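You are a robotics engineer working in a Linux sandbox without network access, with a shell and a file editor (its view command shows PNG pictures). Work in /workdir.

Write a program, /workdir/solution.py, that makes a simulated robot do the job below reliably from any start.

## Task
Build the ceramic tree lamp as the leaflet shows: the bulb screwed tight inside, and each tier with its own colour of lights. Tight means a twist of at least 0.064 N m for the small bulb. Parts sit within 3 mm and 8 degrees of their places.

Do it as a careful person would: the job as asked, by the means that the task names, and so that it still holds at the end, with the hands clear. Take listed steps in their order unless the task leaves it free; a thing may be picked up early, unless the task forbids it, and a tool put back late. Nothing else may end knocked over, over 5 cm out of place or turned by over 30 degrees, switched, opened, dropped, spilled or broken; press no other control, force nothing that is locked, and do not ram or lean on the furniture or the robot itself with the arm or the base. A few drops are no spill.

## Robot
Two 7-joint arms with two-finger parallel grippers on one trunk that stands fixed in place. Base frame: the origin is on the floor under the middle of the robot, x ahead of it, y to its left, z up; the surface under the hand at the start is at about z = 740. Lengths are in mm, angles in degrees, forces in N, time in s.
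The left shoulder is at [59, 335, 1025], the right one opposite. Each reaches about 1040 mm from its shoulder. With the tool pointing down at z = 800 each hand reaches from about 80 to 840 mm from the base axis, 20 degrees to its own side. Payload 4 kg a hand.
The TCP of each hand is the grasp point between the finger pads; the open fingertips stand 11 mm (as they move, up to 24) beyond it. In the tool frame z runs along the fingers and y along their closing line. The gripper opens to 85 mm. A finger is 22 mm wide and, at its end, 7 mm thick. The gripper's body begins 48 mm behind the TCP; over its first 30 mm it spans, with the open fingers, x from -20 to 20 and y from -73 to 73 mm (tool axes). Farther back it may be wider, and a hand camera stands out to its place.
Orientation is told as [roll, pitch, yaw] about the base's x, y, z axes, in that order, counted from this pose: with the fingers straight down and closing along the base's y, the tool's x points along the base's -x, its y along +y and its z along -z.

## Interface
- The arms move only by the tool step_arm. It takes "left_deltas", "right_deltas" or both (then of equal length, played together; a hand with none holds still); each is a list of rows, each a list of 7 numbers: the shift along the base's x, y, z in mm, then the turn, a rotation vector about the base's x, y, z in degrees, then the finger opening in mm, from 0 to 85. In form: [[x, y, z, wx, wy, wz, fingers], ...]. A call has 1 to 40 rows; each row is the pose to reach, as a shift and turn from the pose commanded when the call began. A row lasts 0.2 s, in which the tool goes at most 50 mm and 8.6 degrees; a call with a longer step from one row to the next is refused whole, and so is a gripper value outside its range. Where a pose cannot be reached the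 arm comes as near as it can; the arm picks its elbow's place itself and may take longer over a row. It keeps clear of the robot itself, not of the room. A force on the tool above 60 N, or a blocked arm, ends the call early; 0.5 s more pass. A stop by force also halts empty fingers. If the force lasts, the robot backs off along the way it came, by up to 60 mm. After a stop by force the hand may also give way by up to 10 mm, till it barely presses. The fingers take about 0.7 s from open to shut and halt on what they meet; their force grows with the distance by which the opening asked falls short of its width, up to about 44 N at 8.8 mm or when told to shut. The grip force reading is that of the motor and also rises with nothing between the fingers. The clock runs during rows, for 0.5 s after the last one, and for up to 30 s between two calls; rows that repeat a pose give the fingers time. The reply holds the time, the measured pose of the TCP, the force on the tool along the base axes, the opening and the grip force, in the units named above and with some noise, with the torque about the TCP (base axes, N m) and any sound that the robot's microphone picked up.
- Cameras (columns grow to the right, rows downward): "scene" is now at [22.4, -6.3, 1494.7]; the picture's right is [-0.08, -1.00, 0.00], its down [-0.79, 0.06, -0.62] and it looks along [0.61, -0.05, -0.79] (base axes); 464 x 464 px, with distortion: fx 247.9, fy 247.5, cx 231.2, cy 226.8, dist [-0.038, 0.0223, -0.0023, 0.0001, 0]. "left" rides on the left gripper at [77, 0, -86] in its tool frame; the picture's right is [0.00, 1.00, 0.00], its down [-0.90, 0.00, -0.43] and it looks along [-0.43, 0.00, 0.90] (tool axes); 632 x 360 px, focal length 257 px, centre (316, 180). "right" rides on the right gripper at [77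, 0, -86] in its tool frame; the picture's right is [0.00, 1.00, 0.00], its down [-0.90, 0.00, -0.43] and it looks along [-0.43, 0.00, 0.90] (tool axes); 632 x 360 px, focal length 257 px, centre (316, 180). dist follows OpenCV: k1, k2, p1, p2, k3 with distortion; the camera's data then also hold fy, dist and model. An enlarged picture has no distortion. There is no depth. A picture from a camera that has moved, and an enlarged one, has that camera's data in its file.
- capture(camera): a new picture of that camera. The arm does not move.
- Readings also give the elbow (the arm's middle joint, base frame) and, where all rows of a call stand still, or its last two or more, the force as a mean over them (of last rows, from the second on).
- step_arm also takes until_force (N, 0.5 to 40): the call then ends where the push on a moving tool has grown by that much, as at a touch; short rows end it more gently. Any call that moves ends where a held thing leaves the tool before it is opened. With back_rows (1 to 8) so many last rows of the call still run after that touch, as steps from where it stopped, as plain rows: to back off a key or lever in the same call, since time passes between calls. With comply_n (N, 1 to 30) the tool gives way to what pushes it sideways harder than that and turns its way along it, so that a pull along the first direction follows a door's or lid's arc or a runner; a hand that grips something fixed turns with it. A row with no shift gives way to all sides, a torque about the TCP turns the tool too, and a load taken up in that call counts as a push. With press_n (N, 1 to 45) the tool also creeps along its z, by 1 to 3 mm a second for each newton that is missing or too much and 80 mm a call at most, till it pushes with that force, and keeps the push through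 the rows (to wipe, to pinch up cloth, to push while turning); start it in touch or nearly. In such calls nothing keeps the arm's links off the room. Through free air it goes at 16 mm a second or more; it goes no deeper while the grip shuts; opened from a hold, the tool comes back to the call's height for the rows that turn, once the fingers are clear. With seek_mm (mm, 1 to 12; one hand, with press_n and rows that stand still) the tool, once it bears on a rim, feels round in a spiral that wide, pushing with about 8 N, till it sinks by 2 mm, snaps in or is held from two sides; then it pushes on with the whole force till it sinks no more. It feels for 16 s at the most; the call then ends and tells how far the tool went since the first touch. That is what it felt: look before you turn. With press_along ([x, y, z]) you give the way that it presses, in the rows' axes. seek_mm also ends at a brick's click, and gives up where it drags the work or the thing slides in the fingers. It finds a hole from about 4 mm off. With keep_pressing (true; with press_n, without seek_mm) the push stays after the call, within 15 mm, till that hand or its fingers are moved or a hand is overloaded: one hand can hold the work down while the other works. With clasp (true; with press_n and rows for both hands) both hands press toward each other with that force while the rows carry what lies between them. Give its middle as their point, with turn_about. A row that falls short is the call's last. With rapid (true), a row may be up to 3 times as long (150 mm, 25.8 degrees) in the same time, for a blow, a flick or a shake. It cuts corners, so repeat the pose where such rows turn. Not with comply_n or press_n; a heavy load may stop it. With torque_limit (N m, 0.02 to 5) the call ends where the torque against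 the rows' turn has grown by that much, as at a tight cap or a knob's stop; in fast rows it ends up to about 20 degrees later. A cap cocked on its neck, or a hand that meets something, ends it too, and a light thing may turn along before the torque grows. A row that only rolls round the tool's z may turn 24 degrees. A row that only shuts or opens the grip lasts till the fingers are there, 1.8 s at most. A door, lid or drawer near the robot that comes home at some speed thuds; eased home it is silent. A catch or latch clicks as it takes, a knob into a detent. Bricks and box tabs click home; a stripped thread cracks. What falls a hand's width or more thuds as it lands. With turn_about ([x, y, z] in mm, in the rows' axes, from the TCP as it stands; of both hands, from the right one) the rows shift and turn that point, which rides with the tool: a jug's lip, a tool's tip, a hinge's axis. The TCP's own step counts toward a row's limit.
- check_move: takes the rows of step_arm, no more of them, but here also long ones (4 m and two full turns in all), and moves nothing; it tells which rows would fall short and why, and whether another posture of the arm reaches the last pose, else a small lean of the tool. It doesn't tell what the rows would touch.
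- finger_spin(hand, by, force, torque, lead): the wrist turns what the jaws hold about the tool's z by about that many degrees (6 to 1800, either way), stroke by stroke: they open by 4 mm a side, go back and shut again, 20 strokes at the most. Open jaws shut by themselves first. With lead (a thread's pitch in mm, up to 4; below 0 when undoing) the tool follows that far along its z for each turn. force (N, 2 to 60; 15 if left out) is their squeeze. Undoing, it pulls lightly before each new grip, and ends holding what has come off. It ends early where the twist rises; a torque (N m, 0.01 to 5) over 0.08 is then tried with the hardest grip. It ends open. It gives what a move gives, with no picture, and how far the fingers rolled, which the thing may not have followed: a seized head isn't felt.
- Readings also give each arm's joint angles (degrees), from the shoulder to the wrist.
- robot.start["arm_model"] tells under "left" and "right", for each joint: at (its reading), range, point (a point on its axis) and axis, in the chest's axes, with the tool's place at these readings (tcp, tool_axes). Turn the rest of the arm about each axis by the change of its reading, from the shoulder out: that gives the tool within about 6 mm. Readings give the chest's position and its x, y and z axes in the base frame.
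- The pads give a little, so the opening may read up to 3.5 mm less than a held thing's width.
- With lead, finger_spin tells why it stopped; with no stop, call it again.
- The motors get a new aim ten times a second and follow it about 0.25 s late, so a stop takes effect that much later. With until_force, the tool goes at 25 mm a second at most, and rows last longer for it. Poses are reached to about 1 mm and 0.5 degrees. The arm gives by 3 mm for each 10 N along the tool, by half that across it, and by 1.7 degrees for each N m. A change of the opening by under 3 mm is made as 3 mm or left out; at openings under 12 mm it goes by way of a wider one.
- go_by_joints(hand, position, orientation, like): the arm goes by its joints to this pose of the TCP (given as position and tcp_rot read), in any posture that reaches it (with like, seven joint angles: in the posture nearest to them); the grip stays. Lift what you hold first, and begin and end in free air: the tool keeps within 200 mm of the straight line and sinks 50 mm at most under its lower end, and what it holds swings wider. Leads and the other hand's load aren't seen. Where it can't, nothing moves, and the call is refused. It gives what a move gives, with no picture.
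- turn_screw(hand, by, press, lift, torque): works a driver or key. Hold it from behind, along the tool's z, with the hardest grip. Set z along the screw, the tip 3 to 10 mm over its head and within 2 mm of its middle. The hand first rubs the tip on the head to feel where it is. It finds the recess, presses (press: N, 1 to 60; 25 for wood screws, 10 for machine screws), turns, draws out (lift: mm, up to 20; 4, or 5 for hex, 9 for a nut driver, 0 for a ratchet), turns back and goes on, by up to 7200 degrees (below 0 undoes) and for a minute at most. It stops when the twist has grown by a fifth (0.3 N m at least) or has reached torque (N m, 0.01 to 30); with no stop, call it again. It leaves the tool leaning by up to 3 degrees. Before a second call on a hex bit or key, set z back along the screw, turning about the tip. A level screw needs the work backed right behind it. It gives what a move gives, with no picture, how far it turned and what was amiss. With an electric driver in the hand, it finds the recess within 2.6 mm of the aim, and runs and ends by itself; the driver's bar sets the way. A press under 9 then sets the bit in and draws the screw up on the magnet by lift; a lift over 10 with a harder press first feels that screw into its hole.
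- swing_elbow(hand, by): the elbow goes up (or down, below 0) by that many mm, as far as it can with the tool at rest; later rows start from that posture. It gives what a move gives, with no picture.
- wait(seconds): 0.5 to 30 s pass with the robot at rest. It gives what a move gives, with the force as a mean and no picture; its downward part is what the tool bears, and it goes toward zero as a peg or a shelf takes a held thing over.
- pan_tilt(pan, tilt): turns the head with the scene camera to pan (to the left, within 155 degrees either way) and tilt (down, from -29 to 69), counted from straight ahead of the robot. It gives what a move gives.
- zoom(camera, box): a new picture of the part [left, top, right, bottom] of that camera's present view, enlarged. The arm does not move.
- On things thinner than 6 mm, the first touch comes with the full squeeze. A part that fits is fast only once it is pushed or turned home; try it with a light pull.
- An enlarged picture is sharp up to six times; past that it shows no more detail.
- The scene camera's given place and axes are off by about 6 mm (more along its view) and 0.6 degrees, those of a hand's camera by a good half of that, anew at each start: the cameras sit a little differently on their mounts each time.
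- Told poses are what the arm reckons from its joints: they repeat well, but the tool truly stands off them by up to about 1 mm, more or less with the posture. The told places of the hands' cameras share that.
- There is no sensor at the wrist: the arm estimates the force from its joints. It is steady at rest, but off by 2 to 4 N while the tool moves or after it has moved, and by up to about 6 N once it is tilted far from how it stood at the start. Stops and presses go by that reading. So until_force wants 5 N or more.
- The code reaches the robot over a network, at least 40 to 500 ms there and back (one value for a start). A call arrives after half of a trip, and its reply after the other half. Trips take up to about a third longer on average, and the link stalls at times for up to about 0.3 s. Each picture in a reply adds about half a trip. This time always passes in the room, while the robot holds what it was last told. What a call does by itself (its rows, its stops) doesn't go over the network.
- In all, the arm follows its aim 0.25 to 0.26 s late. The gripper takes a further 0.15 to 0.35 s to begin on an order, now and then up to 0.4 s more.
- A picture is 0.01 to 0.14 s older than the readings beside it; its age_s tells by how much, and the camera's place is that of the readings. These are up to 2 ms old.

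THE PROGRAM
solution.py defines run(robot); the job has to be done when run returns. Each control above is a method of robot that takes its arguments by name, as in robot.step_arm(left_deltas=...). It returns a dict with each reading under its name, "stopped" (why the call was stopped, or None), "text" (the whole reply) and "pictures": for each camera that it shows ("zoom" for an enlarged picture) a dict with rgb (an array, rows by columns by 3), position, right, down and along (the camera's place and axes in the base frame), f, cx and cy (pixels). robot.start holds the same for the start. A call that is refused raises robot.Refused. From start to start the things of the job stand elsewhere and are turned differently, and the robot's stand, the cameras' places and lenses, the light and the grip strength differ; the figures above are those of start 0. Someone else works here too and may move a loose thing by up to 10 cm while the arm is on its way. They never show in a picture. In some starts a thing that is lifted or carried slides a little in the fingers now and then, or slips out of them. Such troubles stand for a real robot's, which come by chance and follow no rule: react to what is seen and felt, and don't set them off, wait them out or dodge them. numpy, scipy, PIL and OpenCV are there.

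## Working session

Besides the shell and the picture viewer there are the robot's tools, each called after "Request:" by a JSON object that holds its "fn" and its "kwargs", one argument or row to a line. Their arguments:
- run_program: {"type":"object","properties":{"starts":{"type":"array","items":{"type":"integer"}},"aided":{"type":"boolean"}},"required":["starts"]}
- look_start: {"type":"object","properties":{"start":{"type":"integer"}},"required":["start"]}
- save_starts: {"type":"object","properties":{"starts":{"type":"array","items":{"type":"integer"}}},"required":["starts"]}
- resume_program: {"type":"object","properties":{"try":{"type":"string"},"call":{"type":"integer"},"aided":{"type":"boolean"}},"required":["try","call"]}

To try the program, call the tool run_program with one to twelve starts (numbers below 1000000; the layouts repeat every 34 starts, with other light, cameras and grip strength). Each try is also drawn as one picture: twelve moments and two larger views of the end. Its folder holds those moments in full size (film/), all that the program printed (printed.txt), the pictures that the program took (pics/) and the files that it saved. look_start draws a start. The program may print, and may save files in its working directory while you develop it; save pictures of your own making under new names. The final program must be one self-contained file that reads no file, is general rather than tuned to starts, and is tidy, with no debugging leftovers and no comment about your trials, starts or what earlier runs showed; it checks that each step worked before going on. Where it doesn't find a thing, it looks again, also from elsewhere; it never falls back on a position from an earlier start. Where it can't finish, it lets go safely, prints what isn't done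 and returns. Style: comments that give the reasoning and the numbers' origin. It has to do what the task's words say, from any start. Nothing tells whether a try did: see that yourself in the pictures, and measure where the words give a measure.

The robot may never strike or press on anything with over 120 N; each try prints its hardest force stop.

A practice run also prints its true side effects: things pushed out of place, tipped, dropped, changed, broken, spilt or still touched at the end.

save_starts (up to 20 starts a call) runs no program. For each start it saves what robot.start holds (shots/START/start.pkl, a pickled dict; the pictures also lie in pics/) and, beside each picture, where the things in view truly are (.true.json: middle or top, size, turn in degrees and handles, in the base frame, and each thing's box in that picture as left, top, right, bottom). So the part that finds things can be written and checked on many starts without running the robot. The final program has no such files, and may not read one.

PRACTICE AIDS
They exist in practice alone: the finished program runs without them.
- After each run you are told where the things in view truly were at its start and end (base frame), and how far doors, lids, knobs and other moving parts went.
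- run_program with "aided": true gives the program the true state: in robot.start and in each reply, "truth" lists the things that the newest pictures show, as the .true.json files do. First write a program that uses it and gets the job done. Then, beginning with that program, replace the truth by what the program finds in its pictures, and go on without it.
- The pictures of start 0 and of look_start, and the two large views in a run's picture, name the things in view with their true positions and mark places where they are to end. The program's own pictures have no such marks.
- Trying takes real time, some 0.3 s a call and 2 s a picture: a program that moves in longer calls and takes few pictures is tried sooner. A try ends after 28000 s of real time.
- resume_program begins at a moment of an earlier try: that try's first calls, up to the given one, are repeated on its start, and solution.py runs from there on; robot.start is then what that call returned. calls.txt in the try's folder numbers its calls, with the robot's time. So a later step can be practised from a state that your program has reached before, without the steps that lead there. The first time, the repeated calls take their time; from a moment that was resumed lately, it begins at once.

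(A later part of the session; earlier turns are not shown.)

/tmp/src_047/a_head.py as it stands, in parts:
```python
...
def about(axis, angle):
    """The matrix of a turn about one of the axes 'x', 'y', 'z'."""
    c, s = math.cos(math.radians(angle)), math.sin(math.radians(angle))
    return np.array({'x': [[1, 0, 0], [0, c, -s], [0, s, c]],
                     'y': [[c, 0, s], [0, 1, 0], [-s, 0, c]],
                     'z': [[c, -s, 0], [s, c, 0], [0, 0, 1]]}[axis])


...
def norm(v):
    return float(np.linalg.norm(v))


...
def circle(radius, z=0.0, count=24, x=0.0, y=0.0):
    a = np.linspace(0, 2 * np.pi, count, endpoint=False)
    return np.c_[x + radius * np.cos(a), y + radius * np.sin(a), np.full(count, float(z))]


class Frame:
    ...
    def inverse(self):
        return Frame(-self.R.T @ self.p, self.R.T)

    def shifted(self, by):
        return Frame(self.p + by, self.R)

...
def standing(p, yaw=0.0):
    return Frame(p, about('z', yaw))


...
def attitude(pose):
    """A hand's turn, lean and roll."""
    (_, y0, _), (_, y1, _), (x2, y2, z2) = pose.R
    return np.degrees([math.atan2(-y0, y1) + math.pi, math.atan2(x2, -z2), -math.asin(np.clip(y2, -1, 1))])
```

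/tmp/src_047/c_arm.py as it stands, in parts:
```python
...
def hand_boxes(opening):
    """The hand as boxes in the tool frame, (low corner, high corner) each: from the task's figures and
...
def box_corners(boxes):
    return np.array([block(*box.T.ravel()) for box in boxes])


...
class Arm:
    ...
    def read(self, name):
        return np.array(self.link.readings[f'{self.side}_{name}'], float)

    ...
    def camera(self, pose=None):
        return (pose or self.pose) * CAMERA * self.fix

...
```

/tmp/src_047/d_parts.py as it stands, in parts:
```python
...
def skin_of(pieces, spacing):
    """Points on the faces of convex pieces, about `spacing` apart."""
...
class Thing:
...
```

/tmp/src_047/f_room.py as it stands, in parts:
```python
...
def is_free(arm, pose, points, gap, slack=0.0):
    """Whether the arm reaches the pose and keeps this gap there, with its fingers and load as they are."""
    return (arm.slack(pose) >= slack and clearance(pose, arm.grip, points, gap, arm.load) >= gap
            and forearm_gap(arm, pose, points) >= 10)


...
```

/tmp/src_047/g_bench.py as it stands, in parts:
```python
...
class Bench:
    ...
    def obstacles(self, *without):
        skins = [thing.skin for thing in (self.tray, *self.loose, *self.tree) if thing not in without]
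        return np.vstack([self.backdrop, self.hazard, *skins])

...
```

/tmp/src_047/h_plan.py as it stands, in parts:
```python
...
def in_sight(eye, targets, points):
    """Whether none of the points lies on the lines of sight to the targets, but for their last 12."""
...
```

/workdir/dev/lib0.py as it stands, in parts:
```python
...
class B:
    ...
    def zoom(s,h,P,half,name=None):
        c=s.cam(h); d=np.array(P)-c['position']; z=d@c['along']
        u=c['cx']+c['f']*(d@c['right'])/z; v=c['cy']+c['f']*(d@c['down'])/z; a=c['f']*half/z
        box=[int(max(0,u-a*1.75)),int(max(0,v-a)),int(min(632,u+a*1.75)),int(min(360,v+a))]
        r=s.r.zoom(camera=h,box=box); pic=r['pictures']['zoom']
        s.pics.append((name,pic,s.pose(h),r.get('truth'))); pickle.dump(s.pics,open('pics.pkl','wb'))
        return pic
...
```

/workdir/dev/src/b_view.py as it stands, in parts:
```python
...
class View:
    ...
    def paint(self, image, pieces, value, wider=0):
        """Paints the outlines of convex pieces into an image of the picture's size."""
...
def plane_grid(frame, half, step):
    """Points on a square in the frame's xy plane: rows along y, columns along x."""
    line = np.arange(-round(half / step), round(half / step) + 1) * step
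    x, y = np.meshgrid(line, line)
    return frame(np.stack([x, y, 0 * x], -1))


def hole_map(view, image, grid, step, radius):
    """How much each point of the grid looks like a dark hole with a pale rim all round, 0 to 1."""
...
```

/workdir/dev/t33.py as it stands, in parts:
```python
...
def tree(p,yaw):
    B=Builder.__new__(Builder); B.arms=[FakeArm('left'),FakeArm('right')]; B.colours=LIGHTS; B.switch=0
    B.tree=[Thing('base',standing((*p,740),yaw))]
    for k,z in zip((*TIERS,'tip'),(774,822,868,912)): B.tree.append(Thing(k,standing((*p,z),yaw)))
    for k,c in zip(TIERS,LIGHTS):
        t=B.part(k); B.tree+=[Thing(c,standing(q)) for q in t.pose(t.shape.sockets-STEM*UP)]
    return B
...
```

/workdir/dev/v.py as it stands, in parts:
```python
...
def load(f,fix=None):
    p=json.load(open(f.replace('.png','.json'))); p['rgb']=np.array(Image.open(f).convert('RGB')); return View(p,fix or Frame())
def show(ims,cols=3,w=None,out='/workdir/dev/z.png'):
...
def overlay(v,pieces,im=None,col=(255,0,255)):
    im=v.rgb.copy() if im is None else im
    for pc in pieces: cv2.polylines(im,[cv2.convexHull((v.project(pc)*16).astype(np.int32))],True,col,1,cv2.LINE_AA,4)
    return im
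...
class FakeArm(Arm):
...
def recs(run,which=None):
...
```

View /workdir/dev/z.png

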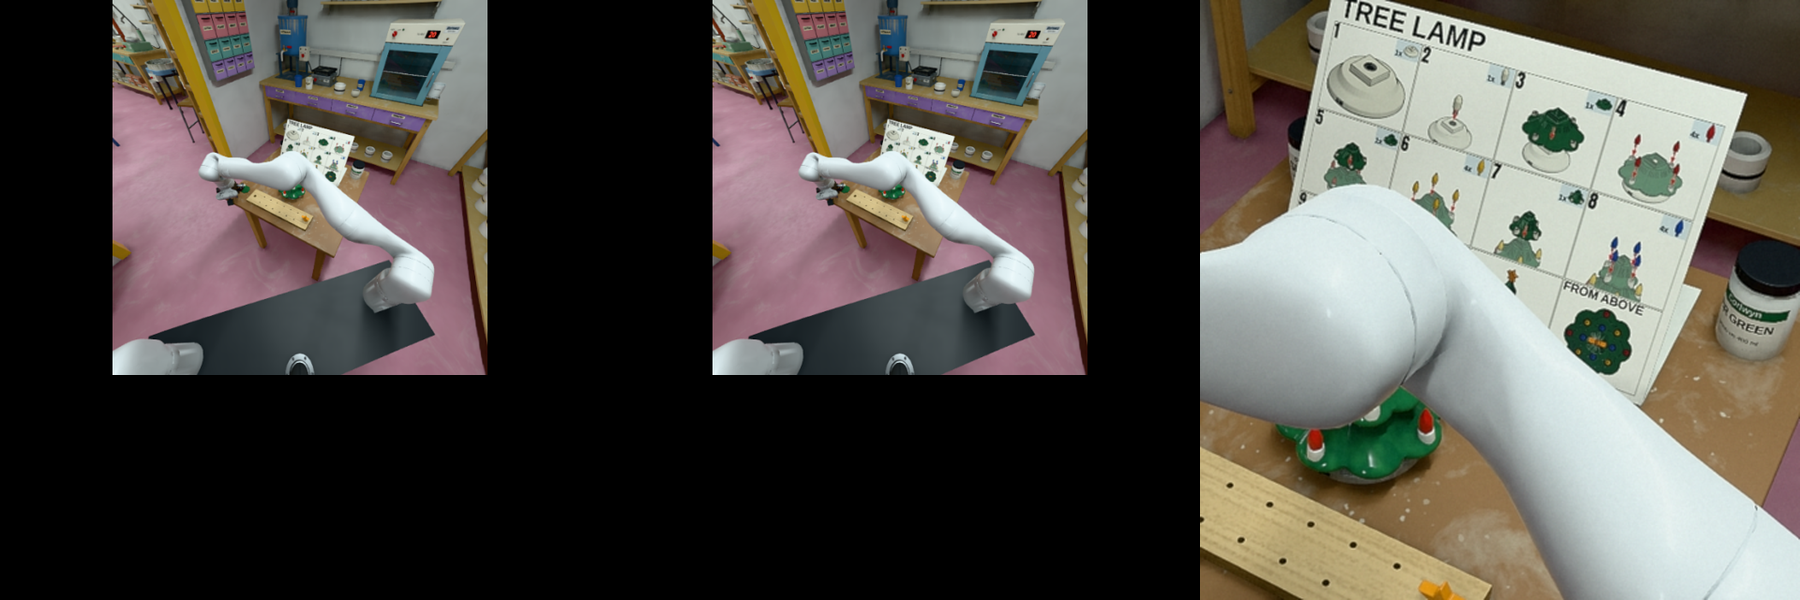

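View /workdir/runs/050_start466/film.png

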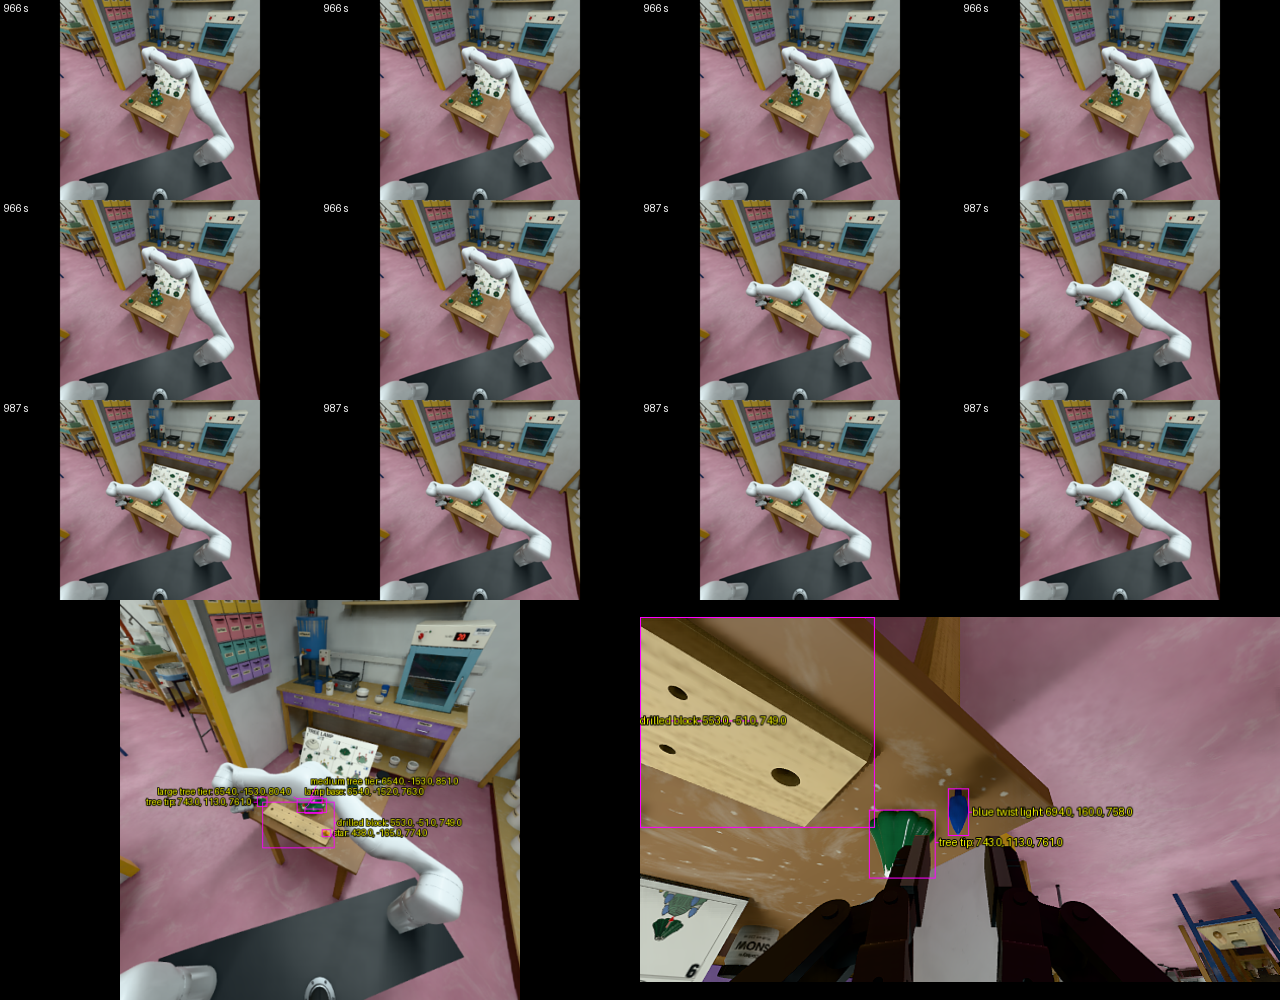

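```bash
cd /workdir; cat > solution.py <<'E'
import numpy as np
def run(robot):
    s = robot.start
    p = np.array(s['right_position']); w = 0.0 if s['right_grip_width'] < 15 else s['right_grip_width']
    print(p, s['right_tcp_rot'], s['right_joint angles'], s['right_elbow'])
    up = max(20, 1040 - p[2])
    robot.step_arm(right_deltas=[[0, 0, up * k / 8, 0, 0, 0, w] for k in range(1, 9)])
    d = np.array([420, -480]) - p[:2]
    robot.step_arm(right_deltas=[[d[0] * k / 20, d[1] * k / 20, 0, 0, 0, 0, w] for k in range(1, 21)])
    r = robot.zoom(camera='scene', box=[190, 150, 310, 270])
    print([(t['name'], t['middle']) for t in r['truth'] if 'blue' in t['name']])
E
```

```text
(no output)
```

Request:
{"fn": "resume_program", "kwargs": {
  "try": "047_start466",
  "call": 499,
  "aided": true
}}

```text
start 466: the program crashed; ended at 996 s after 3 calls; force stops 0; side effects: none; picture: runs/051_start466/film.png
truly, at the start (base frame, mm): lamp base middle [654.0, -152.0, 763.0], turned -135.0 degrees; large tree tier middle [812.0, -26.0, 770.0], turned -125.0 degrees; red twist light middle [395.0, -105.0, 758.0], turned -12.0 degrees; red twist light middle [543.0, -181.0, 758.0], turned -77.0 degrees; red twist light middle [581.0, 69.0, 758.0], turned 49.0 degrees; red twist light middle [722.0, 194.0, 758.0], turned 95.0 degrees; medium tree tier middle [563.0, -318.0, 769.0], turned -113.0 degrees; yellow twist light middle [583.0, 10.0, 765.0], turned -135.0 degrees; yellow twist light middle [777.0, -198.0, 758.0], turned 5.0 degrees; yellow twist light middle [426.0, -338.0, 758.0], turned 30.0 degrees; yellow twist light middle [644.0, 10.0, 765.0], turned -135.0 degrees; small tree tier middle [363.0, -233.0, 768.0],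 turned -17.0 degrees; blue twist light middle [694.0, 160.0, 758.0], turned -35.0 degrees; blue twist light middle [633.0, 140.0, 758.0], turned -115.0 degrees; blue twist light middle [492.0, -26.0, 758.0], turned 144.0 degrees; blue twist light middle [446.0, -71.0, 758.0], turned -133.0 degrees
truly, at the end (base frame, mm): lamp base middle [654.0, -152.0, 763.0], turned -139.0 degrees; large tree tier middle [654.0, -153.0, 804.0], turned -139.0 degrees; red twist light middle [609.0, -100.0, 801.0], turned -45.0 degrees; red twist light middle [601.0, -198.0, 801.0], turned -103.0 degrees; red twist light middle [700.0, -206.0, 801.0], turned 52.0 degrees; medium tree tier middle [654.0, -153.0, 851.0], turned -139.0 degrees; yellow twist light middle [657.0, -101.0, 849.0], turned 95.0 degrees; yellow twist light middle [602.0, -149.0, 849.0], turned 28.0 degrees; yellow twist light middle [650.0, -204.0, 849.0], turned -76.0 degrees; small tree tier middle [654.0, -153.0, 896.0], turned -50.0 degrees; blue twist light middle [605.0, -281.0, 746.0], turned 113.0 degrees; blue twist light middle [681.0, -130.0, 895.0], turned 174.0 degrees; blue twist light middle [677.0, -181.0, 895.0], turned -146.0 degrees; tree tip middle [743.0, 113.0, 761.0], turned -21.0 degrees; star middle [438.0, -165.0, 774.0], turned -135.0 degrees; tree glaze jar lid middle [675.0, -569.0, 834.0], turned -155.0 degrees
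[668.  159.8 819.8] [0.4, -24.1, -0.2] [40.1, 67.5, -18.0, 40.3, 38.9, 60.1, 119.2] [360.9, -84.1, 1187.0]
Traceback (most recent call last):
  File "solution.py", line 11, in run
    print([(t['name'], t['middle']) for t in r['truth'] if 'blue' in t['name']])
                       ~^^^^^^^^^^
KeyError: 'middle'
```

```bash
cd /workdir; sed -i '$d' solution.py; cat solution.py | tail -2
```

```text
    robot.step_arm(right_deltas=[[d[0] * k / 20, d[1] * k / 20, 0, 0, 0, 0, w] for k in range(1, 21)])
    r = robot.zoom(camera='scene', box=[190, 150, 310, 270])
```

Request:
{"fn": "resume_program", "kwargs": {
  "try": "047_start466",
  "call": 495
}}

```text
start 466: the program ran to its end; ended at 984 s after 3 calls; force stops 0; side effects: none; picture: runs/052_start466/film.png
truly, at the start (base frame, mm): lamp base middle [654.0, -152.0, 763.0], turned -135.0 degrees; large tree tier middle [812.0, -26.0, 770.0], turned -125.0 degrees; red twist light middle [395.0, -105.0, 758.0], turned -12.0 degrees; red twist light middle [543.0, -181.0, 758.0], turned -77.0 degrees; red twist light middle [581.0, 69.0, 758.0], turned 49.0 degrees; red twist light middle [722.0, 194.0, 758.0], turned 95.0 degrees; medium tree tier middle [563.0, -318.0, 769.0], turned -113.0 degrees; yellow twist light middle [583.0, 10.0, 765.0], turned -135.0 degrees; yellow twist light middle [777.0, -198.0, 758.0], turned 5.0 degrees; yellow twist light middle [426.0, -338.0, 758.0], turned 30.0 degrees; yellow twist light middle [644.0, 10.0, 765.0], turned -135.0 degrees; small tree tier middle [363.0, -233.0, 768.0], turned -17.0 degrees; blue twist light middle [694.0, 160.0, 758.0], turned -35.0 degrees; blue twist light middle [633.0, 140.0, 758.0], turned -115.0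 degrees; blue twist light middle [492.0, -26.0, 758.0], turned 144.0 degrees; blue twist light middle [446.0, -71.0, 758.0], turned -133.0 degrees
truly, at the end (base frame, mm): lamp base middle [654.0, -152.0, 763.0], turned -139.0 degrees; large tree tier middle [654.0, -153.0, 804.0], turned -139.0 degrees; red twist light middle [609.0, -100.0, 801.0], turned -45.0 degrees; red twist light middle [601.0, -198.0, 801.0], turned -103.0 degrees; medium tree tier middle [654.0, -153.0, 851.0], turned -139.0 degrees; yellow twist light middle [657.0, -101.0, 849.0], turned 95.0 degrees; yellow twist light middle [602.0, -149.0, 849.0], turned 28.0 degrees; yellow twist light middle [650.0, -204.0, 849.0], turned -76.0 degrees; small tree tier middle [654.0, -153.0, 896.0], turned -50.0 degrees; blue twist light middle [605.0, -281.0, 746.0], turned 113.0 degrees; blue twist light middle [681.0, -130.0, 895.0], turned 174.0 degrees; blue twist light middle [677.0, -181.0, 895.0], turned -146.0 degrees; tree tip middle [743.0, 113.0, 761.0], turned -21.0 degrees; star middle [438.0, -165.0, 774.0], turned -135.0 degrees; tree glaze jar lid middle [675.0, -569.0, 834.0], turned -155.0 degrees; tree glaze jar middle [675.0, -569.0, 789.0], turned -155.0 degrees
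[ 682.3 -126.2  966.4] [0.6, -0.9, -135.5] [17.0, 54.9, -5.5, 33.7, 5.4, 92.1, 24.5] [390.9, -234.9, 1267.0]
```

```bash
cd /workdir; cat > solution.py <<'E'
def run(robot):
    s = robot.start
    print(s['right_position'], s['right_tcp_rot'], s['right_ft_force'], s['right_grip_width'], s['stopped'])
    r = robot.zoom(camera='right', box=[216, 120, 416, 300])
    r = robot.zoom(camera='scene', box=[190, 150, 310, 270])
E
```

```text
(no output)
```

Request:
{"fn": "resume_program", "kwargs": {
  "try": "047_start466",
  "call": 490
}}

```text
start 466: the program ran to its end; ended at 971 s after 2 calls; force stops 0; side effects: lamp blue is still touched; picture: runs/053_start466/film.png
truly, at the start (base frame, mm): lamp base middle [654.0, -152.0, 763.0], turned -135.0 degrees; large tree tier middle [812.0, -26.0, 770.0], turned -125.0 degrees; red twist light middle [395.0, -105.0, 758.0], turned -12.0 degrees; red twist light middle [543.0, -181.0, 758.0], turned -77.0 degrees; red twist light middle [581.0, 69.0, 758.0], turned 49.0 degrees; red twist light middle [722.0, 194.0, 758.0], turned 95.0 degrees; medium tree tier middle [563.0, -318.0, 769.0], turned -113.0 degrees; yellow twist light middle [583.0, 10.0, 765.0], turned -135.0 degrees; yellow twist light middle [777.0, -198.0, 758.0], turned 5.0 degrees; yellow twist light middle [426.0, -338.0, 758.0], turned 30.0 degrees; yellow twist light middle [644.0, 10.0, 765.0], turned -135.0 degrees; small tree tier middle [363.0, -233.0, 768.0], turned -17.0 degrees; blue twist light middle [694.0, 160.0, 758.0], turned -35.0 degrees; blue twist light middle [633.0, 140.0, 758.0], turned -115.0 degrees; blue twist light middle [492.0, -26.0, 758.0], turned 144.0 degrees; blue twist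 light middle [446.0, -71.0, 758.0], turned -133.0 degrees
truly, at the end (base frame, mm): lamp base middle [654.0, -152.0, 763.0], turned -139.0 degrees; large tree tier middle [654.0, -153.0, 804.0], turned -139.0 degrees; red twist light middle [609.0, -100.0, 801.0], turned -45.0 degrees; red twist light middle [601.0, -198.0, 801.0], turned -103.0 degrees; red twist light middle [700.0, -206.0, 801.0], turned 52.0 degrees; red twist light middle [707.0, -107.0, 801.0], turned 94.0 degrees; medium tree tier middle [654.0, -153.0, 851.0], turned -139.0 degrees; yellow twist light middle [706.0, -156.0, 849.0], turned -164.0 degrees; yellow twist light middle [658.0, -101.0, 849.0], turned 96.0 degrees; yellow twist light middle [603.0, -150.0, 849.0], turned 29.0 degrees; yellow twist light middle [651.0, -204.0, 849.0], turned -75.0 degrees; small tree tier middle [658.0, -151.0, 899.0], turned -49.0 degrees; blue twist light middle [604.0, -283.0, 748.0], turned 114.0 degrees; blue twist light middle [683.0, -129.0, 905.0], turned 168.0 degrees; blue twist light middle [681.0, -178.0, 897.0], turned -143.0 degrees; tree tip middle [743.0, 113.0, 761.0], turned -21.0 degrees
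[682.6, -127.4, 931.1] [0.8, -0.7, -135.5] [0.6, -0.1, 2.6] 11.5 None
```

Request:
{"fn": "resume_program", "kwargs": {
  "try": "047_start466",
  "call": 489
}}

```text
start 466: the program ran to its end; ended at 968 s after 2 calls; force stops 0; side effects: lamp blue is still touched; picture: runs/054_start466/film.png
truly, at the start (base frame, mm): lamp base middle [654.0, -152.0, 763.0], turned -135.0 degrees; large tree tier middle [812.0, -26.0, 770.0], turned -125.0 degrees; red twist light middle [395.0, -105.0, 758.0], turned -12.0 degrees; red twist light middle [543.0, -181.0, 758.0], turned -77.0 degrees; red twist light middle [581.0, 69.0, 758.0], turned 49.0 degrees; red twist light middle [722.0, 194.0, 758.0], turned 95.0 degrees; medium tree tier middle [563.0, -318.0, 769.0], turned -113.0 degrees; yellow twist light middle [583.0, 10.0, 765.0], turned -135.0 degrees; yellow twist light middle [777.0, -198.0, 758.0], turned 5.0 degrees; yellow twist light middle [426.0, -338.0, 758.0], turned 30.0 degrees; yellow twist light middle [644.0, 10.0, 765.0], turned -135.0 degrees; small tree tier middle [363.0, -233.0, 768.0], turned -17.0 degrees; blue twist light middle [694.0, 160.0, 758.0], turned -35.0 degrees; blue twist light middle [633.0, 140.0, 758.0], turned -115.0 degrees; blue twist light middle [492.0, -26.0, 758.0], turned 144.0 degrees; blue twist light middle [446.0, -71.0, 758.0], turned -133.0 degrees
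truly, at the end (base frame, mm): lamp base middle [654.0, -152.0, 763.0], turned -139.0 degrees; large tree tier middle [654.0, -153.0, 804.0], turned -139.0 degrees; red twist light middle [609.0, -100.0, 801.0], turned -45.0 degrees; red twist light middle [601.0, -198.0, 801.0], turned -103.0 degrees; red twist light middle [700.0, -206.0, 801.0], turned 52.0 degrees; red twist light middle [707.0, -107.0, 801.0], turned 94.0 degrees; medium tree tier middle [655.0, -153.0, 851.0], turned -139.0 degrees; yellow twist light middle [707.0, -156.0, 849.0], turned -164.0 degrees; yellow twist light middle [658.0, -101.0, 849.0], turned 96.0 degrees; yellow twist light middle [603.0, -150.0, 849.0], turned 28.0 degrees; yellow twist light middle [651.0, -204.0, 849.0], turned -76.0 degrees; small tree tier middle [655.0, -153.0, 896.0], turned -48.0 degrees; blue twist light middle [628.0, -177.0, 895.0], turned -116.0 degrees; blue twist light middle [683.0, -128.0, 911.0], turned 159.0 degrees; blue twist light middle [679.0, -179.0, 895.0], turned -133.0 degrees; tree tip middle [743.0, 113.0, 761.0], turned -21.0 degrees
[682.3, -127.3, 935.1] [0.7, -0.9, -135.5] [-1.2, 0.9, -0.4] 12.2 None
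```

```bash
cd /workdir/dev; cp final_047.py ../solution.py
sed -n 1,126p src/d_parts.py | grep -n -i "tray\|SOCKET\|bulb\|base\|^HOLE\|STEM =" | cut -c1-210; grep -n "def fit_base" -A32 src/e_find.py; grep -n "def find_hole" -A42 src/b_view.py
```

```text
42:def tier(skirt, waist, shoulder, collar, sockets, socket_yaw):
44:    the square collar, which is 12 high.  The sockets' tops are at the (height, radius) given."""
45:    half, (rim, out) = collar / 2, sockets
46:    sockets = np.array([out * heading(socket_yaw + 90 * i) + rim * UP for i in range(4)])
49:    pieces += [lathe((5, 7.5), (rim, 7.5), x=x, y=y) for x, y, _ in sockets]
50:    return Shape('green', pieces, shoulder=shoulder[0], sockets=sockets, holes=sockets - CHAMFER * UP, bore=HOLE,
60:STEM = 11.0                         # length of the stems of the lights and of the star
61:HOLE = Bore(2.8)                    # the holes for them in the tiers,
62:TRAY_HOLE = Bore(3.0)               # in the tray,
64:SOCKET = Bore(10.0)                 # the bulb's socket
69:    'base': Shape('white', [lathe((0, 61), (20, 60.5), (34, 46)), block(-23, 23, -23, 23, 34, 46)], shoulder=34.0),
78:    'bulb': Shape('white', [lathe((0, 3.3), (3, 6.3), (16.7, 6.3)),
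85:    # The wooden tray has its origin in its top face, amid the twelve holes, and x towards the star.
86:    'tray': Shape(None, [block(-185, 185, -44, 44, -18, 0)]),
88:TRAY_TOP = TABLE + 18
89:TRAY_HOLES = np.array([(43.0 * (i - 2.5), y, 0) for i in range(6) for y in (-21.5, 21.5)])
90:TRAY_BULB_HOLE = np.array([-158.0, 0, 0])
91:TRAY_STAR_HOLE = np.array([162.0, 0, 0])
92:STOCK = {kind: 4 if kind in LIGHTS else 1 for kind in SHAPES if kind != 'tray'}
169:def fit_base(view, near, within):
170-    """The base by its dark socket or, with the bulb in that, by its rim."""
171-    top = find_hole(view, standing(near.p + 46 * UP), SOCKET, within)
172-    if top is not None:
173-        return turn_of_base(view, standing(top - 46 * UP, near.yaw))
174-    rim = fit_ring(view, standing(near.p + 20 * UP), 60.5, dark_inside=False)
175-    return None if rim is None else turn_of_base(view, standing(rim - 20 * UP, near.yaw))
176-
177-
178-def turn_of_base(view, near):
179-    """The base's pose with its turn set right, but for quarter turns, by the faint edges of its square boss."""
180-    top = near.p + 46 * UP
181-    along, out = np.meshgrid(np.linspace(-17, 17, 35), np.arange(18, 28, 0.4))
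182-    side = np.stack([out, along, 0 * out], -1)
183-
184-    def edges(yaw):
185-        levels = [view.sample(view.pale, standing(top, yaw + 90 * k)(side)) for k in range(4)]
186-        return sum(np.abs(np.median(level[2:] - level[:-2], axis=1)).max() for level in levels)
187-
188-    yaws = np.arange(-45, 45)
189-    scores = np.array([edges(near.yaw + yaw) for yaw in yaws])
190-    peak = np.maximum(scores - (scores.max() + np.median(scores)) / 2, 0)
191-    return standing(near.p, near.yaw + np.angle(peak @ np.exp(4j * np.radians(yaws)), deg=True) / 4)
192-
193-
194-def fit_tip(view, near, within):
195-    """The tip by the hole in its white cap.  Eight lobes give its turn but for 45 degrees; the square
196-    recess underneath lies as the square in that hole does, which has green slivers along its sides."""
197-    top = find_hole(view, standing(near.p + 42 * UP), CAP_HOLE, within)
198-    if top is None:
199-        return None
200-    ways = circle(1, count=96)
201-
153:def find_hole(view, frame, bore, within):
154-    """The middle of a dark round hole up to `within` from the frame's origin, or None."""
155-    step = bore.radius / 5
156-    grid = plane_grid(frame, within + 2 * bore.radius, step)
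157-    score = hole_map(view, view.pale, grid, step, bore.radius) * (np.linalg.norm(grid - frame.p, axis=-1) <= within)
158-    if score.max() < 0.25:
159-        return None
160-    rough = Frame(grid.reshape(-1, 3)[score.argmax()], frame.R)
161-    middle = fit_ring(view, rough, bore.radius)
162-    if middle is None and bore.cap:                 # a glint may wipe out the hole's edge
163-        middle = fit_ring(view, rough, bore.cap, dark_inside=False)
164-        if middle is None and score.max() > 0.55 and angle_between(view.camera.p - rough.p, rough.R[:, 2]) < 15:
165-            return rough.p                          # from straight above both edges are ragged, but the dark patch lies true
166-    return middle
167-
168-
169-def fit_outline(view, mask, pieces, pose_of, spread):
170-    """Fits the outline of convex pieces to a mask.  pose_of(x) is their pose for the unknowns
171-    x, which are expected within `spread` of 0.  Returns the pose and the overlap, 0 to 1."""
172-    first = pose_of(np.zeros(len(spread)))
173-    corners = view.project(first(np.vstack(pieces)))
174-    span = np.ptp(corners, axis=0).max()
175-    low = np.maximum(corners.min(0) - 0.3 * span, 0).astype(int)
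176-    high = np.minimum(corners.max(0) + 0.3 * span, view.size).astype(int)
177-    if (high - low).min() < 4:
178-        return first, 0.0
179-    cell = max(1.0, span / 48)                      # 48 cells along the thing are plenty
180-    size = np.maximum(2, (high - low) / cell).astype(int)
181-    seen, hidden = (cv2.resize((mask[low[1]:high[1], low[0]:high[0]] == value).astype(np.float32), tuple(size),
182-                               interpolation=cv2.INTER_AREA) for value in (1, UNKNOWN))
183-    cells = (np.argwhere(hidden < 0.2)[:, ::-1] + 0.5) * (high - low) / size + low - 0.5
184-
185-    def depth(pose):
186-        """How far each cell lies outside the outline, in cells."""
187-        nearest = np.full(len(cells), np.inf)
188-        for piece in pieces:
189-            uv = view.project(pose(piece))
190-            hull = uv[cv2.convexHull(uv.astype(np.float32), returnPoints=False)[:, 0]]
191-            sides = np.roll(hull, -1, 0) - hull
192-            normals = sides[:, ::-1] * (1, -1) / np.maximum(np.hypot(*sides.T), 1e-9)[:, None]
193-            nearest = np.minimum(nearest, (cells @ normals.T - (hull * normals).sum(1)).max(1))
194-        return nearest / cell
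195-
```

```bash
cd /workdir/dev; python3 - <<'E'
import glob,re,collections
c=collections.Counter()
for f in sorted(glob.glob('../runs/0[34]*/log.txt')):
    L=open(f).read().split('\n')
    for i,l in enumerate(L):
        if ' put bulb' in l:
            t=[]
            for m in L[i+1:i+8]:
                if 'feel' in m: break
                r=re.search(r'(mouth2?) (\S+)',m)
                if r: t.append(r[1]+(' None' if 'None' in m else ' ok'))
            c[' | '.join(t)]+=1
print(c)
E
grep -n "put bulb" -A6 ../runs/048_start490/log.txt | cut -c1-160; ls -d ../runs/*/rec | wc -l; du -sh ../runs
```

```text
Counter({'': 50, 'mouth ok': 42, 'mouth None': 22, 'mouth None | mouth2 ok': 1})
15:  160 put bulb [496.6 -313.9 750.9] [45.0 0.1 -0.1]
16-  164   #6 hover 0.60 [-0.0 -0.8 -1.9] [0.0 0.0 0.0] 22.00
17-  171   feel [0.0 0.0 0.0] 0.00 -2.12 [0.3 1.9 2.4] 22.00
18-  174 take bulb right 6.81 [45.0 -8.0 -0.0] [523.2 -287.3 769.2] 21.60 16.00
19-  180   #7 wide
20-  180   #8 close (0.84 True) [-0.9 2.1 0.0] 0.81
21-  188   #9 gripped 0.64 [0.3 -0.1 0.0] [0.0 0.0 0.0] 21.10
22:  190 put bulb [667.1 -80.4 777.0] [315.3 82.1 -0.3]
23-  202   #10 hover 0.67 [1.6 -0.5 0.0] [0.0 1.0 -0.0] 21.10
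24-  202   #11 mouth [-0.2 -0.3 0.0]
25-  209   feel [0.0 0.0 0.0] 0.00 -0.31 [-0.5 1.0 3.5] 21.10
26-  216   #12 socket None
27-  216 == step large after call 109
28-  255   spin [667.0 -80.3 827.6] 22.90 360.00 None
124
9.8G	../runs
```

```bash
cd /workdir/dev; cat > t95.py <<'E'
from v import *
import re,os
ims=[]
for f in sorted(glob.glob('../runs/0[34]*/log.txt')):
    run=f.split('/')[2]
    if not os.path.exists(f'../runs/{run}/rec'): continue
    L=open(f).read().split('\n')
    for i,l in enumerate(L):
        if ' put bulb' in l and '777.0]' in l:
            for m in L[i+1:i+4]:
                r=re.search(r'#(\d+) mouth None',m)
                if r and len(ims)<20:
                    v=next(recs(run,[int(r[1])])); im=overlay(v,v.B.tree[0].pieces)
                    cv2.putText(im,run[4:]+' '+str(np.round(attitude(v.hand)[1])),(4,28),0,1,(255,0,255),2); ims.append(im)
show(ims,5,380)
E
python3 t95.py; grep -n "def fit_on_level" -A14 src/e_find.py;  grep -n "def fit_ring" -A30 src/b_view.py; grep -n "def fit_exactly" -A26 src/e_find.py
```

```text
69:def fit_on_level(view, mask, thing):
70-    """Fits a part's outline by sliding and turning it on its level.  Returns the part and the overlap."""
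71-    pose, pivot = thing.pose, thing.middle
72-    turns = thing.kind == 'star' or thing.lying
73-    pieces = thing.shape.pieces[:3] if thing.kind in TIERS else thing.shape.pieces
74-    if thing.kind in ('star', 'bulb', *LIGHTS) and not thing.lying and pose.p[2] > TABLE + 4:
75-        pieces = pieces[1:]                             # its stem or thread is in a hole
76-
77-    def pose_of(x):
78-        R = about('z', x[2] if turns else 0)
79-        return Frame(pivot + (x[0], x[1], 0) + R @ (pose.p - pivot), R @ pose.R)
80-
81-    pose, overlap = fit_outline(view, mask, pieces, pose_of, np.array([15.0, 15.0, 30.0][:3 if turns else 2]))
82-    return Thing(thing.kind, pose), overlap
83-
130:def fit_ring(view, frame, radius, dark_inside=True):
131-    """The middle of a round edge near the frame's origin and in its xy plane, or None."""
132-    span = min(0.4 * radius, 6)
133-    ways, radii = circle(1, count=48), radius + np.linspace(-span, span, 41)
134-    middle = np.zeros(3)
135-    for _ in range(3):
136-        spokes = frame(middle + ways[:, None] * radii[:, None])
137-        rise = np.gradient(cv2.GaussianBlur(view.sample(view.pale, spokes), (7, 1), 0), axis=1)
138-        rise *= 1 if dark_inside else -1
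139-        edge = radii[rise.argmax(1)]
140-        usable = (rise.max(1) > 0.25 * np.percentile(rise.max(1), 75)) & view.shows(spokes).all(1)
141-        terms, slop = np.c_[ways[:, :2], np.ones(48)], 0.1 * span + 0.3 / view.scale(frame.p)
142-        weight = usable * 1.0
143-        for width in (6, 4, 2, 1, 1):
144-            x, y, size = np.linalg.lstsq(terms * weight[:, None], edge * weight, rcond=None)[0]
145-            miss = np.abs(terms @ (x, y, size) - edge)
146-            weight = usable / (1 + (miss / (width * slop)) ** 2)
147-        middle = middle + (x, y, 0)
148-    if np.mean(usable & (miss < 1.5 * slop)) < 0.6 or abs(size - radius) > 0.55 * span:
149-        return None
150-    return frame(middle)
151-
152-
153-def find_hole(view, frame, bore, within):
154-    """The middle of a dark round hole up to `within` from the frame's origin, or None."""
155-    step = bore.radius / 5
156-    grid = plane_grid(frame, within + 2 * bore.radius, step)
157-    score = hole_map(view, view.pale, grid, step, bore.radius) * (np.linalg.norm(grid - frame.p, axis=-1) <= within)
158-    if score.max() < 0.25:
159-        return None
160-    rough = Frame(grid.reshape(-1, 3)[score.argmax()], frame.R)
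212:def fit_exactly(view, thing, within):
213-    """A part's pose by its holes or else by its edges, or None.  A light's colour is guide enough.
214-    Shade may hide half of the bulb from its mask, so that is looked for widely and either way round."""
215-    def slide(pose, along, across, turn):
216-        axes = about('z', bearing(pose.R[:, 2]) if thing.lying else pose.yaw)
217-        ranges = [(-along, along), (-across, across), *[(0, 0)] * 3, (-turn, turn)]
218-        return fit_by_edges(view, Thing(thing.kind, pose), axes, ranges)
219-
220-    if thing.kind in ('bulb', 'star'):
221-        pose = thing.pose
222-        if thing.kind == 'bulb':
223-            ends = (nudged(thing, np.eye(3), np.array([0, 0, 0, 0, 0, turn])) for turn in (0, 180))
224-            pose = max((slide(end, 15, 4.5, 8) for end in ends), key=lambda fit: fit[1])[0]
225-        pose, fit = slide(pose, 6, 2.4, 4)
226-        return pose if fit > 0.47 else None
227-    if thing.kind in LIGHTS:
228-        return None
229-    if thing.kind in TIERS:
230-        return fit_tier(view, thing.kind, thing.pose, within)
231-    return (fit_base if thing.kind == 'base' else fit_tip)(view, thing.pose, within)
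232-
233-
234-def shows_switch(view, side):
235-    """Whether the base has its black switch on this frame's x axis; None if that wall faces away.
236-    The switch is a fifth as bright as the wall beside it; both may show a little off their places."""
237-    def wall(radius, angles):
238-        return side(np.array([[radius * heading(angle) + z * UP for angle in angles] for z in (8, 9, 10, 11)]))
```

View /workdir/dev/z.png

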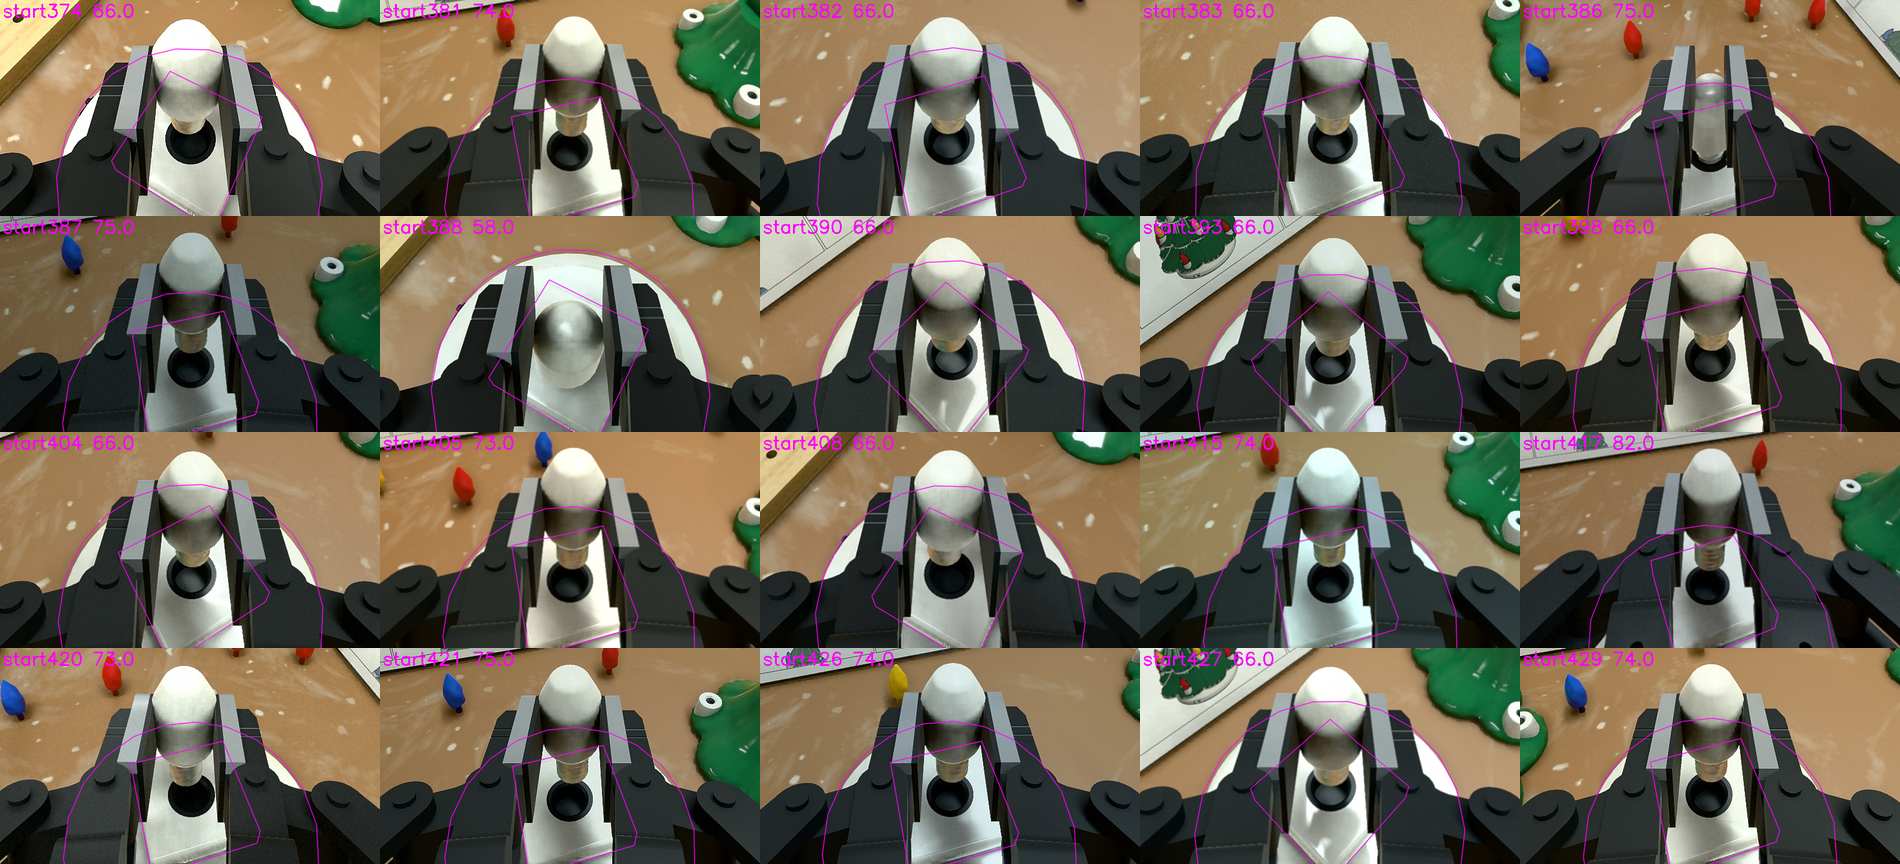

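```bash
cd /workdir/dev; grep -n "def hole_map" -A16 src/b_view.py; grep -n "def sample" -A12 src/b_view.py;  grep -n "def shows" -A10 src/b_view.py; cat > t96.py <<'E'
from v import *
import re,os
def peeps2(arm, targets, points, A, S, U):
    axes = about('z', attitude(arm.aim)[0])
    fingers = skin_of(box_corners(hand_boxes(round(arm.opening))[:8]), 4)
    screen = np.vstack([arm.load.pose(arm.load.shape.skin), fingers])
    for shift in sorted(itertools.product(A,S,U), key=norm)[1:]:
        pose = arm.aim.shifted(axes @ shift)
        seen = arm.camera(pose).inverse()(targets)
        if (np.all(np.abs(seen[:, :2] / seen[:, 2:]) < (1.1, 0.62)) and is_free(arm, pose, points, 12, -4)
                and in_sight(arm.camera(pose).p, targets, np.vstack([points, pose(screen)]))):
            yield shift
for f in sorted(glob.glob('../runs/0[34]*/log.txt')):
    run=f.split('/')[2]
    if not os.path.exists(f'../runs/{run}/rec'): continue
    L=open(f).read().split('\n')
    for i,l in enumerate(L):
        if ' put bulb' in l and '777.0]' in l:
            for m in L[i+1:i+4]:
                r=re.search(r'#(\d+) mouth None',m)
                if r:
                    v=next(recs(run,[int(r[1])])); base=v.B.tree[0]; mouth=standing(base.pose(46*UP))
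                    v.paint(v.hidden,Thing('bulb',v.hand*v.load.pose).pieces,1)
                    grid=plane_grid(mouth,26,2); sc=hole_map(v,v.pale,grid,2,10)*(np.linalg.norm(grid-mouth.p,axis=-1)<=6)
                    FakeArm.opening=v.opening
                    ps=list(itertools.islice(peeps2(v.arm,mouth(circle(13,count=8)),v.B.obstacles(),(0,-20,20,-40,40,-80,80),(0,-35,35,-55,55,-90,90),(0,20,40,70)),0,5,4))
                    print(run[9:],round(attitude(v.hand)[1]),round(sc.max(),2),(grid.reshape(-1,3)[sc.argmax()]-mouth.p)[:2],ps)
E
python3 t96.py
```

```text
109:def hole_map(view, image, grid, step, radius):
110-    """How much each point of the grid looks like a dark hole with a pale rim all round, 0 to 1."""
111-    flat = view.sample(image, grid)
112-    reach = math.ceil(1.9 * radius / step)
113-    y, x = np.mgrid[-reach:reach + 1, -reach:reach + 1] * step
114-    rim = (np.hypot(x, y) > 1.3 * radius) & (np.hypot(x, y) < 1.9 * radius)
115-
116-    def mean(region):
117-        return cv2.filter2D(flat, -1, region.astype(np.float32) / region.sum())
118-
119-    rims = np.min([mean(rim & (side >= 0)) for side in (x, -x, y, -y)], axis=0)
120-    return np.maximum(rims - mean(np.hypot(x, y) < 0.85 * radius), 0) / (rims + 25) * view.shows(grid)
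121-
122-
123-def dark_spots(view, image, frame, half, radius):
124-    """The points, up to `half` from the frame and in its xy plane, that look like holes of about this radius."""
125-    grid = plane_grid(frame, half, radius / 4)
50:    def sample(self, image, points):
51-        """The image's values at a two-dimensional array of points."""
52-        return cv2.remap(image, self.project(points).astype(np.float32), None, cv2.INTER_LINEAR)
53-
54-    def tint(self, points):
55-        """The middling colour at a two-dimensional array of points, with green as 1."""
56-        colour = np.median(self.sample(self.rgb, points)[self.shows(points)], axis=0)
57-        return colour / colour[1]
58-
59-    def paint(self, image, pieces, value, wider=0):
60-        """Paints the outlines of convex pieces into an image of the picture's size."""
61-        for piece in pieces:
62-            ahead = (piece - self.camera.p) @ self.camera.R[:, 2] - 25      # what is nearer than 25 is cut off
44:    def shows(self, points):
45-        uv = self.project(points)
46-        inside = np.all((uv > 0) & (uv < self.size - 1), axis=-1)
47-        u, v = np.moveaxis(np.clip(uv, 0, self.size - 1).astype(int), -1, 0)
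48-        return inside & (self.hidden[v, u] == 0)
49-
50-    def sample(self, image, points):
51-        """The image's values at a two-dimensional array of points."""
52-        return cv2.remap(image, self.project(points).astype(np.float32), None, cv2.INTER_LINEAR)
53-
54-    def tint(self, points):
374 66 0.6 [ 0. -2.] [(-80, 35, 0), (-80, 55, 20)]
381 74 0.7 [0. 2.] [(-80, -55, 0), (-80, -90, 20)]
382 66 0.54 [0. 4.] [(-80, -35, 0), (-40, -90, 0)]
383 66 0.51 [-2.  0.] [(-80, -35, 0), (-80, -55, 20)]
386 75 0.0 [-26. -26.] [(-80, 55, 0)]
387 75 0.68 [-2.  2.] [(-80, -55, 0), (-80, -90, 20)]
388 58 0.0 [-26. -26.] [(-80, 0, 0), (-80, 55, 0)]
390 66 0.39 [0. 4.] [(-80, -35, 0), (-80, 55, 0)]
393 66 0.44 [0. 2.] [(-80, -35, 0), (-80, -55, 20)]
398 66 0.51 [-2.  2.] [(-80, -35, 0), (-80, -55, 20)]
404 66 0.46 [0. 2.] [(-80, -35, 0), (-80, -55, 20)]
405 73 0.67 [0. 2.] [(-80, -55, 0), (-80, -90, 20)]
408 66 0.65 [ 0. -2.] [(-80, 35, 0), (-80, 90, 20)]
415 74 0.74 [0. 2.] [(-80, -55, 0), (-80, -90, 20)]
417 82 0.74 [0. 0.] [(-80, -90, 0)]
420 73 0.66 [0. 0.] [(-80, 55, 0)]
421 75 0.77 [0. 2.] [(-80, -55, 0), (-80, -90, 20)]
426 74 0.64 [0. 0.] [(-80, -55, 0), (-80, -90, 20)]
427 66 0.39 [0. 2.] [(-80, -35, 0), (-80, -55, 20)]
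429 74 0.69 [0. 2.] [(-80, 35, 0), (-80, 90, 0)]
431 74 0.7 [0. 2.] [(-80, -55, 0), (-80, -90, 20)]
432 66 0.57 [-2.  2.] [(-80, -35, 0), (-80, -55, 20)]
466 66 0.56 [0. 2.] [(-80, -35, 0), (-80, 55, 0)]
```

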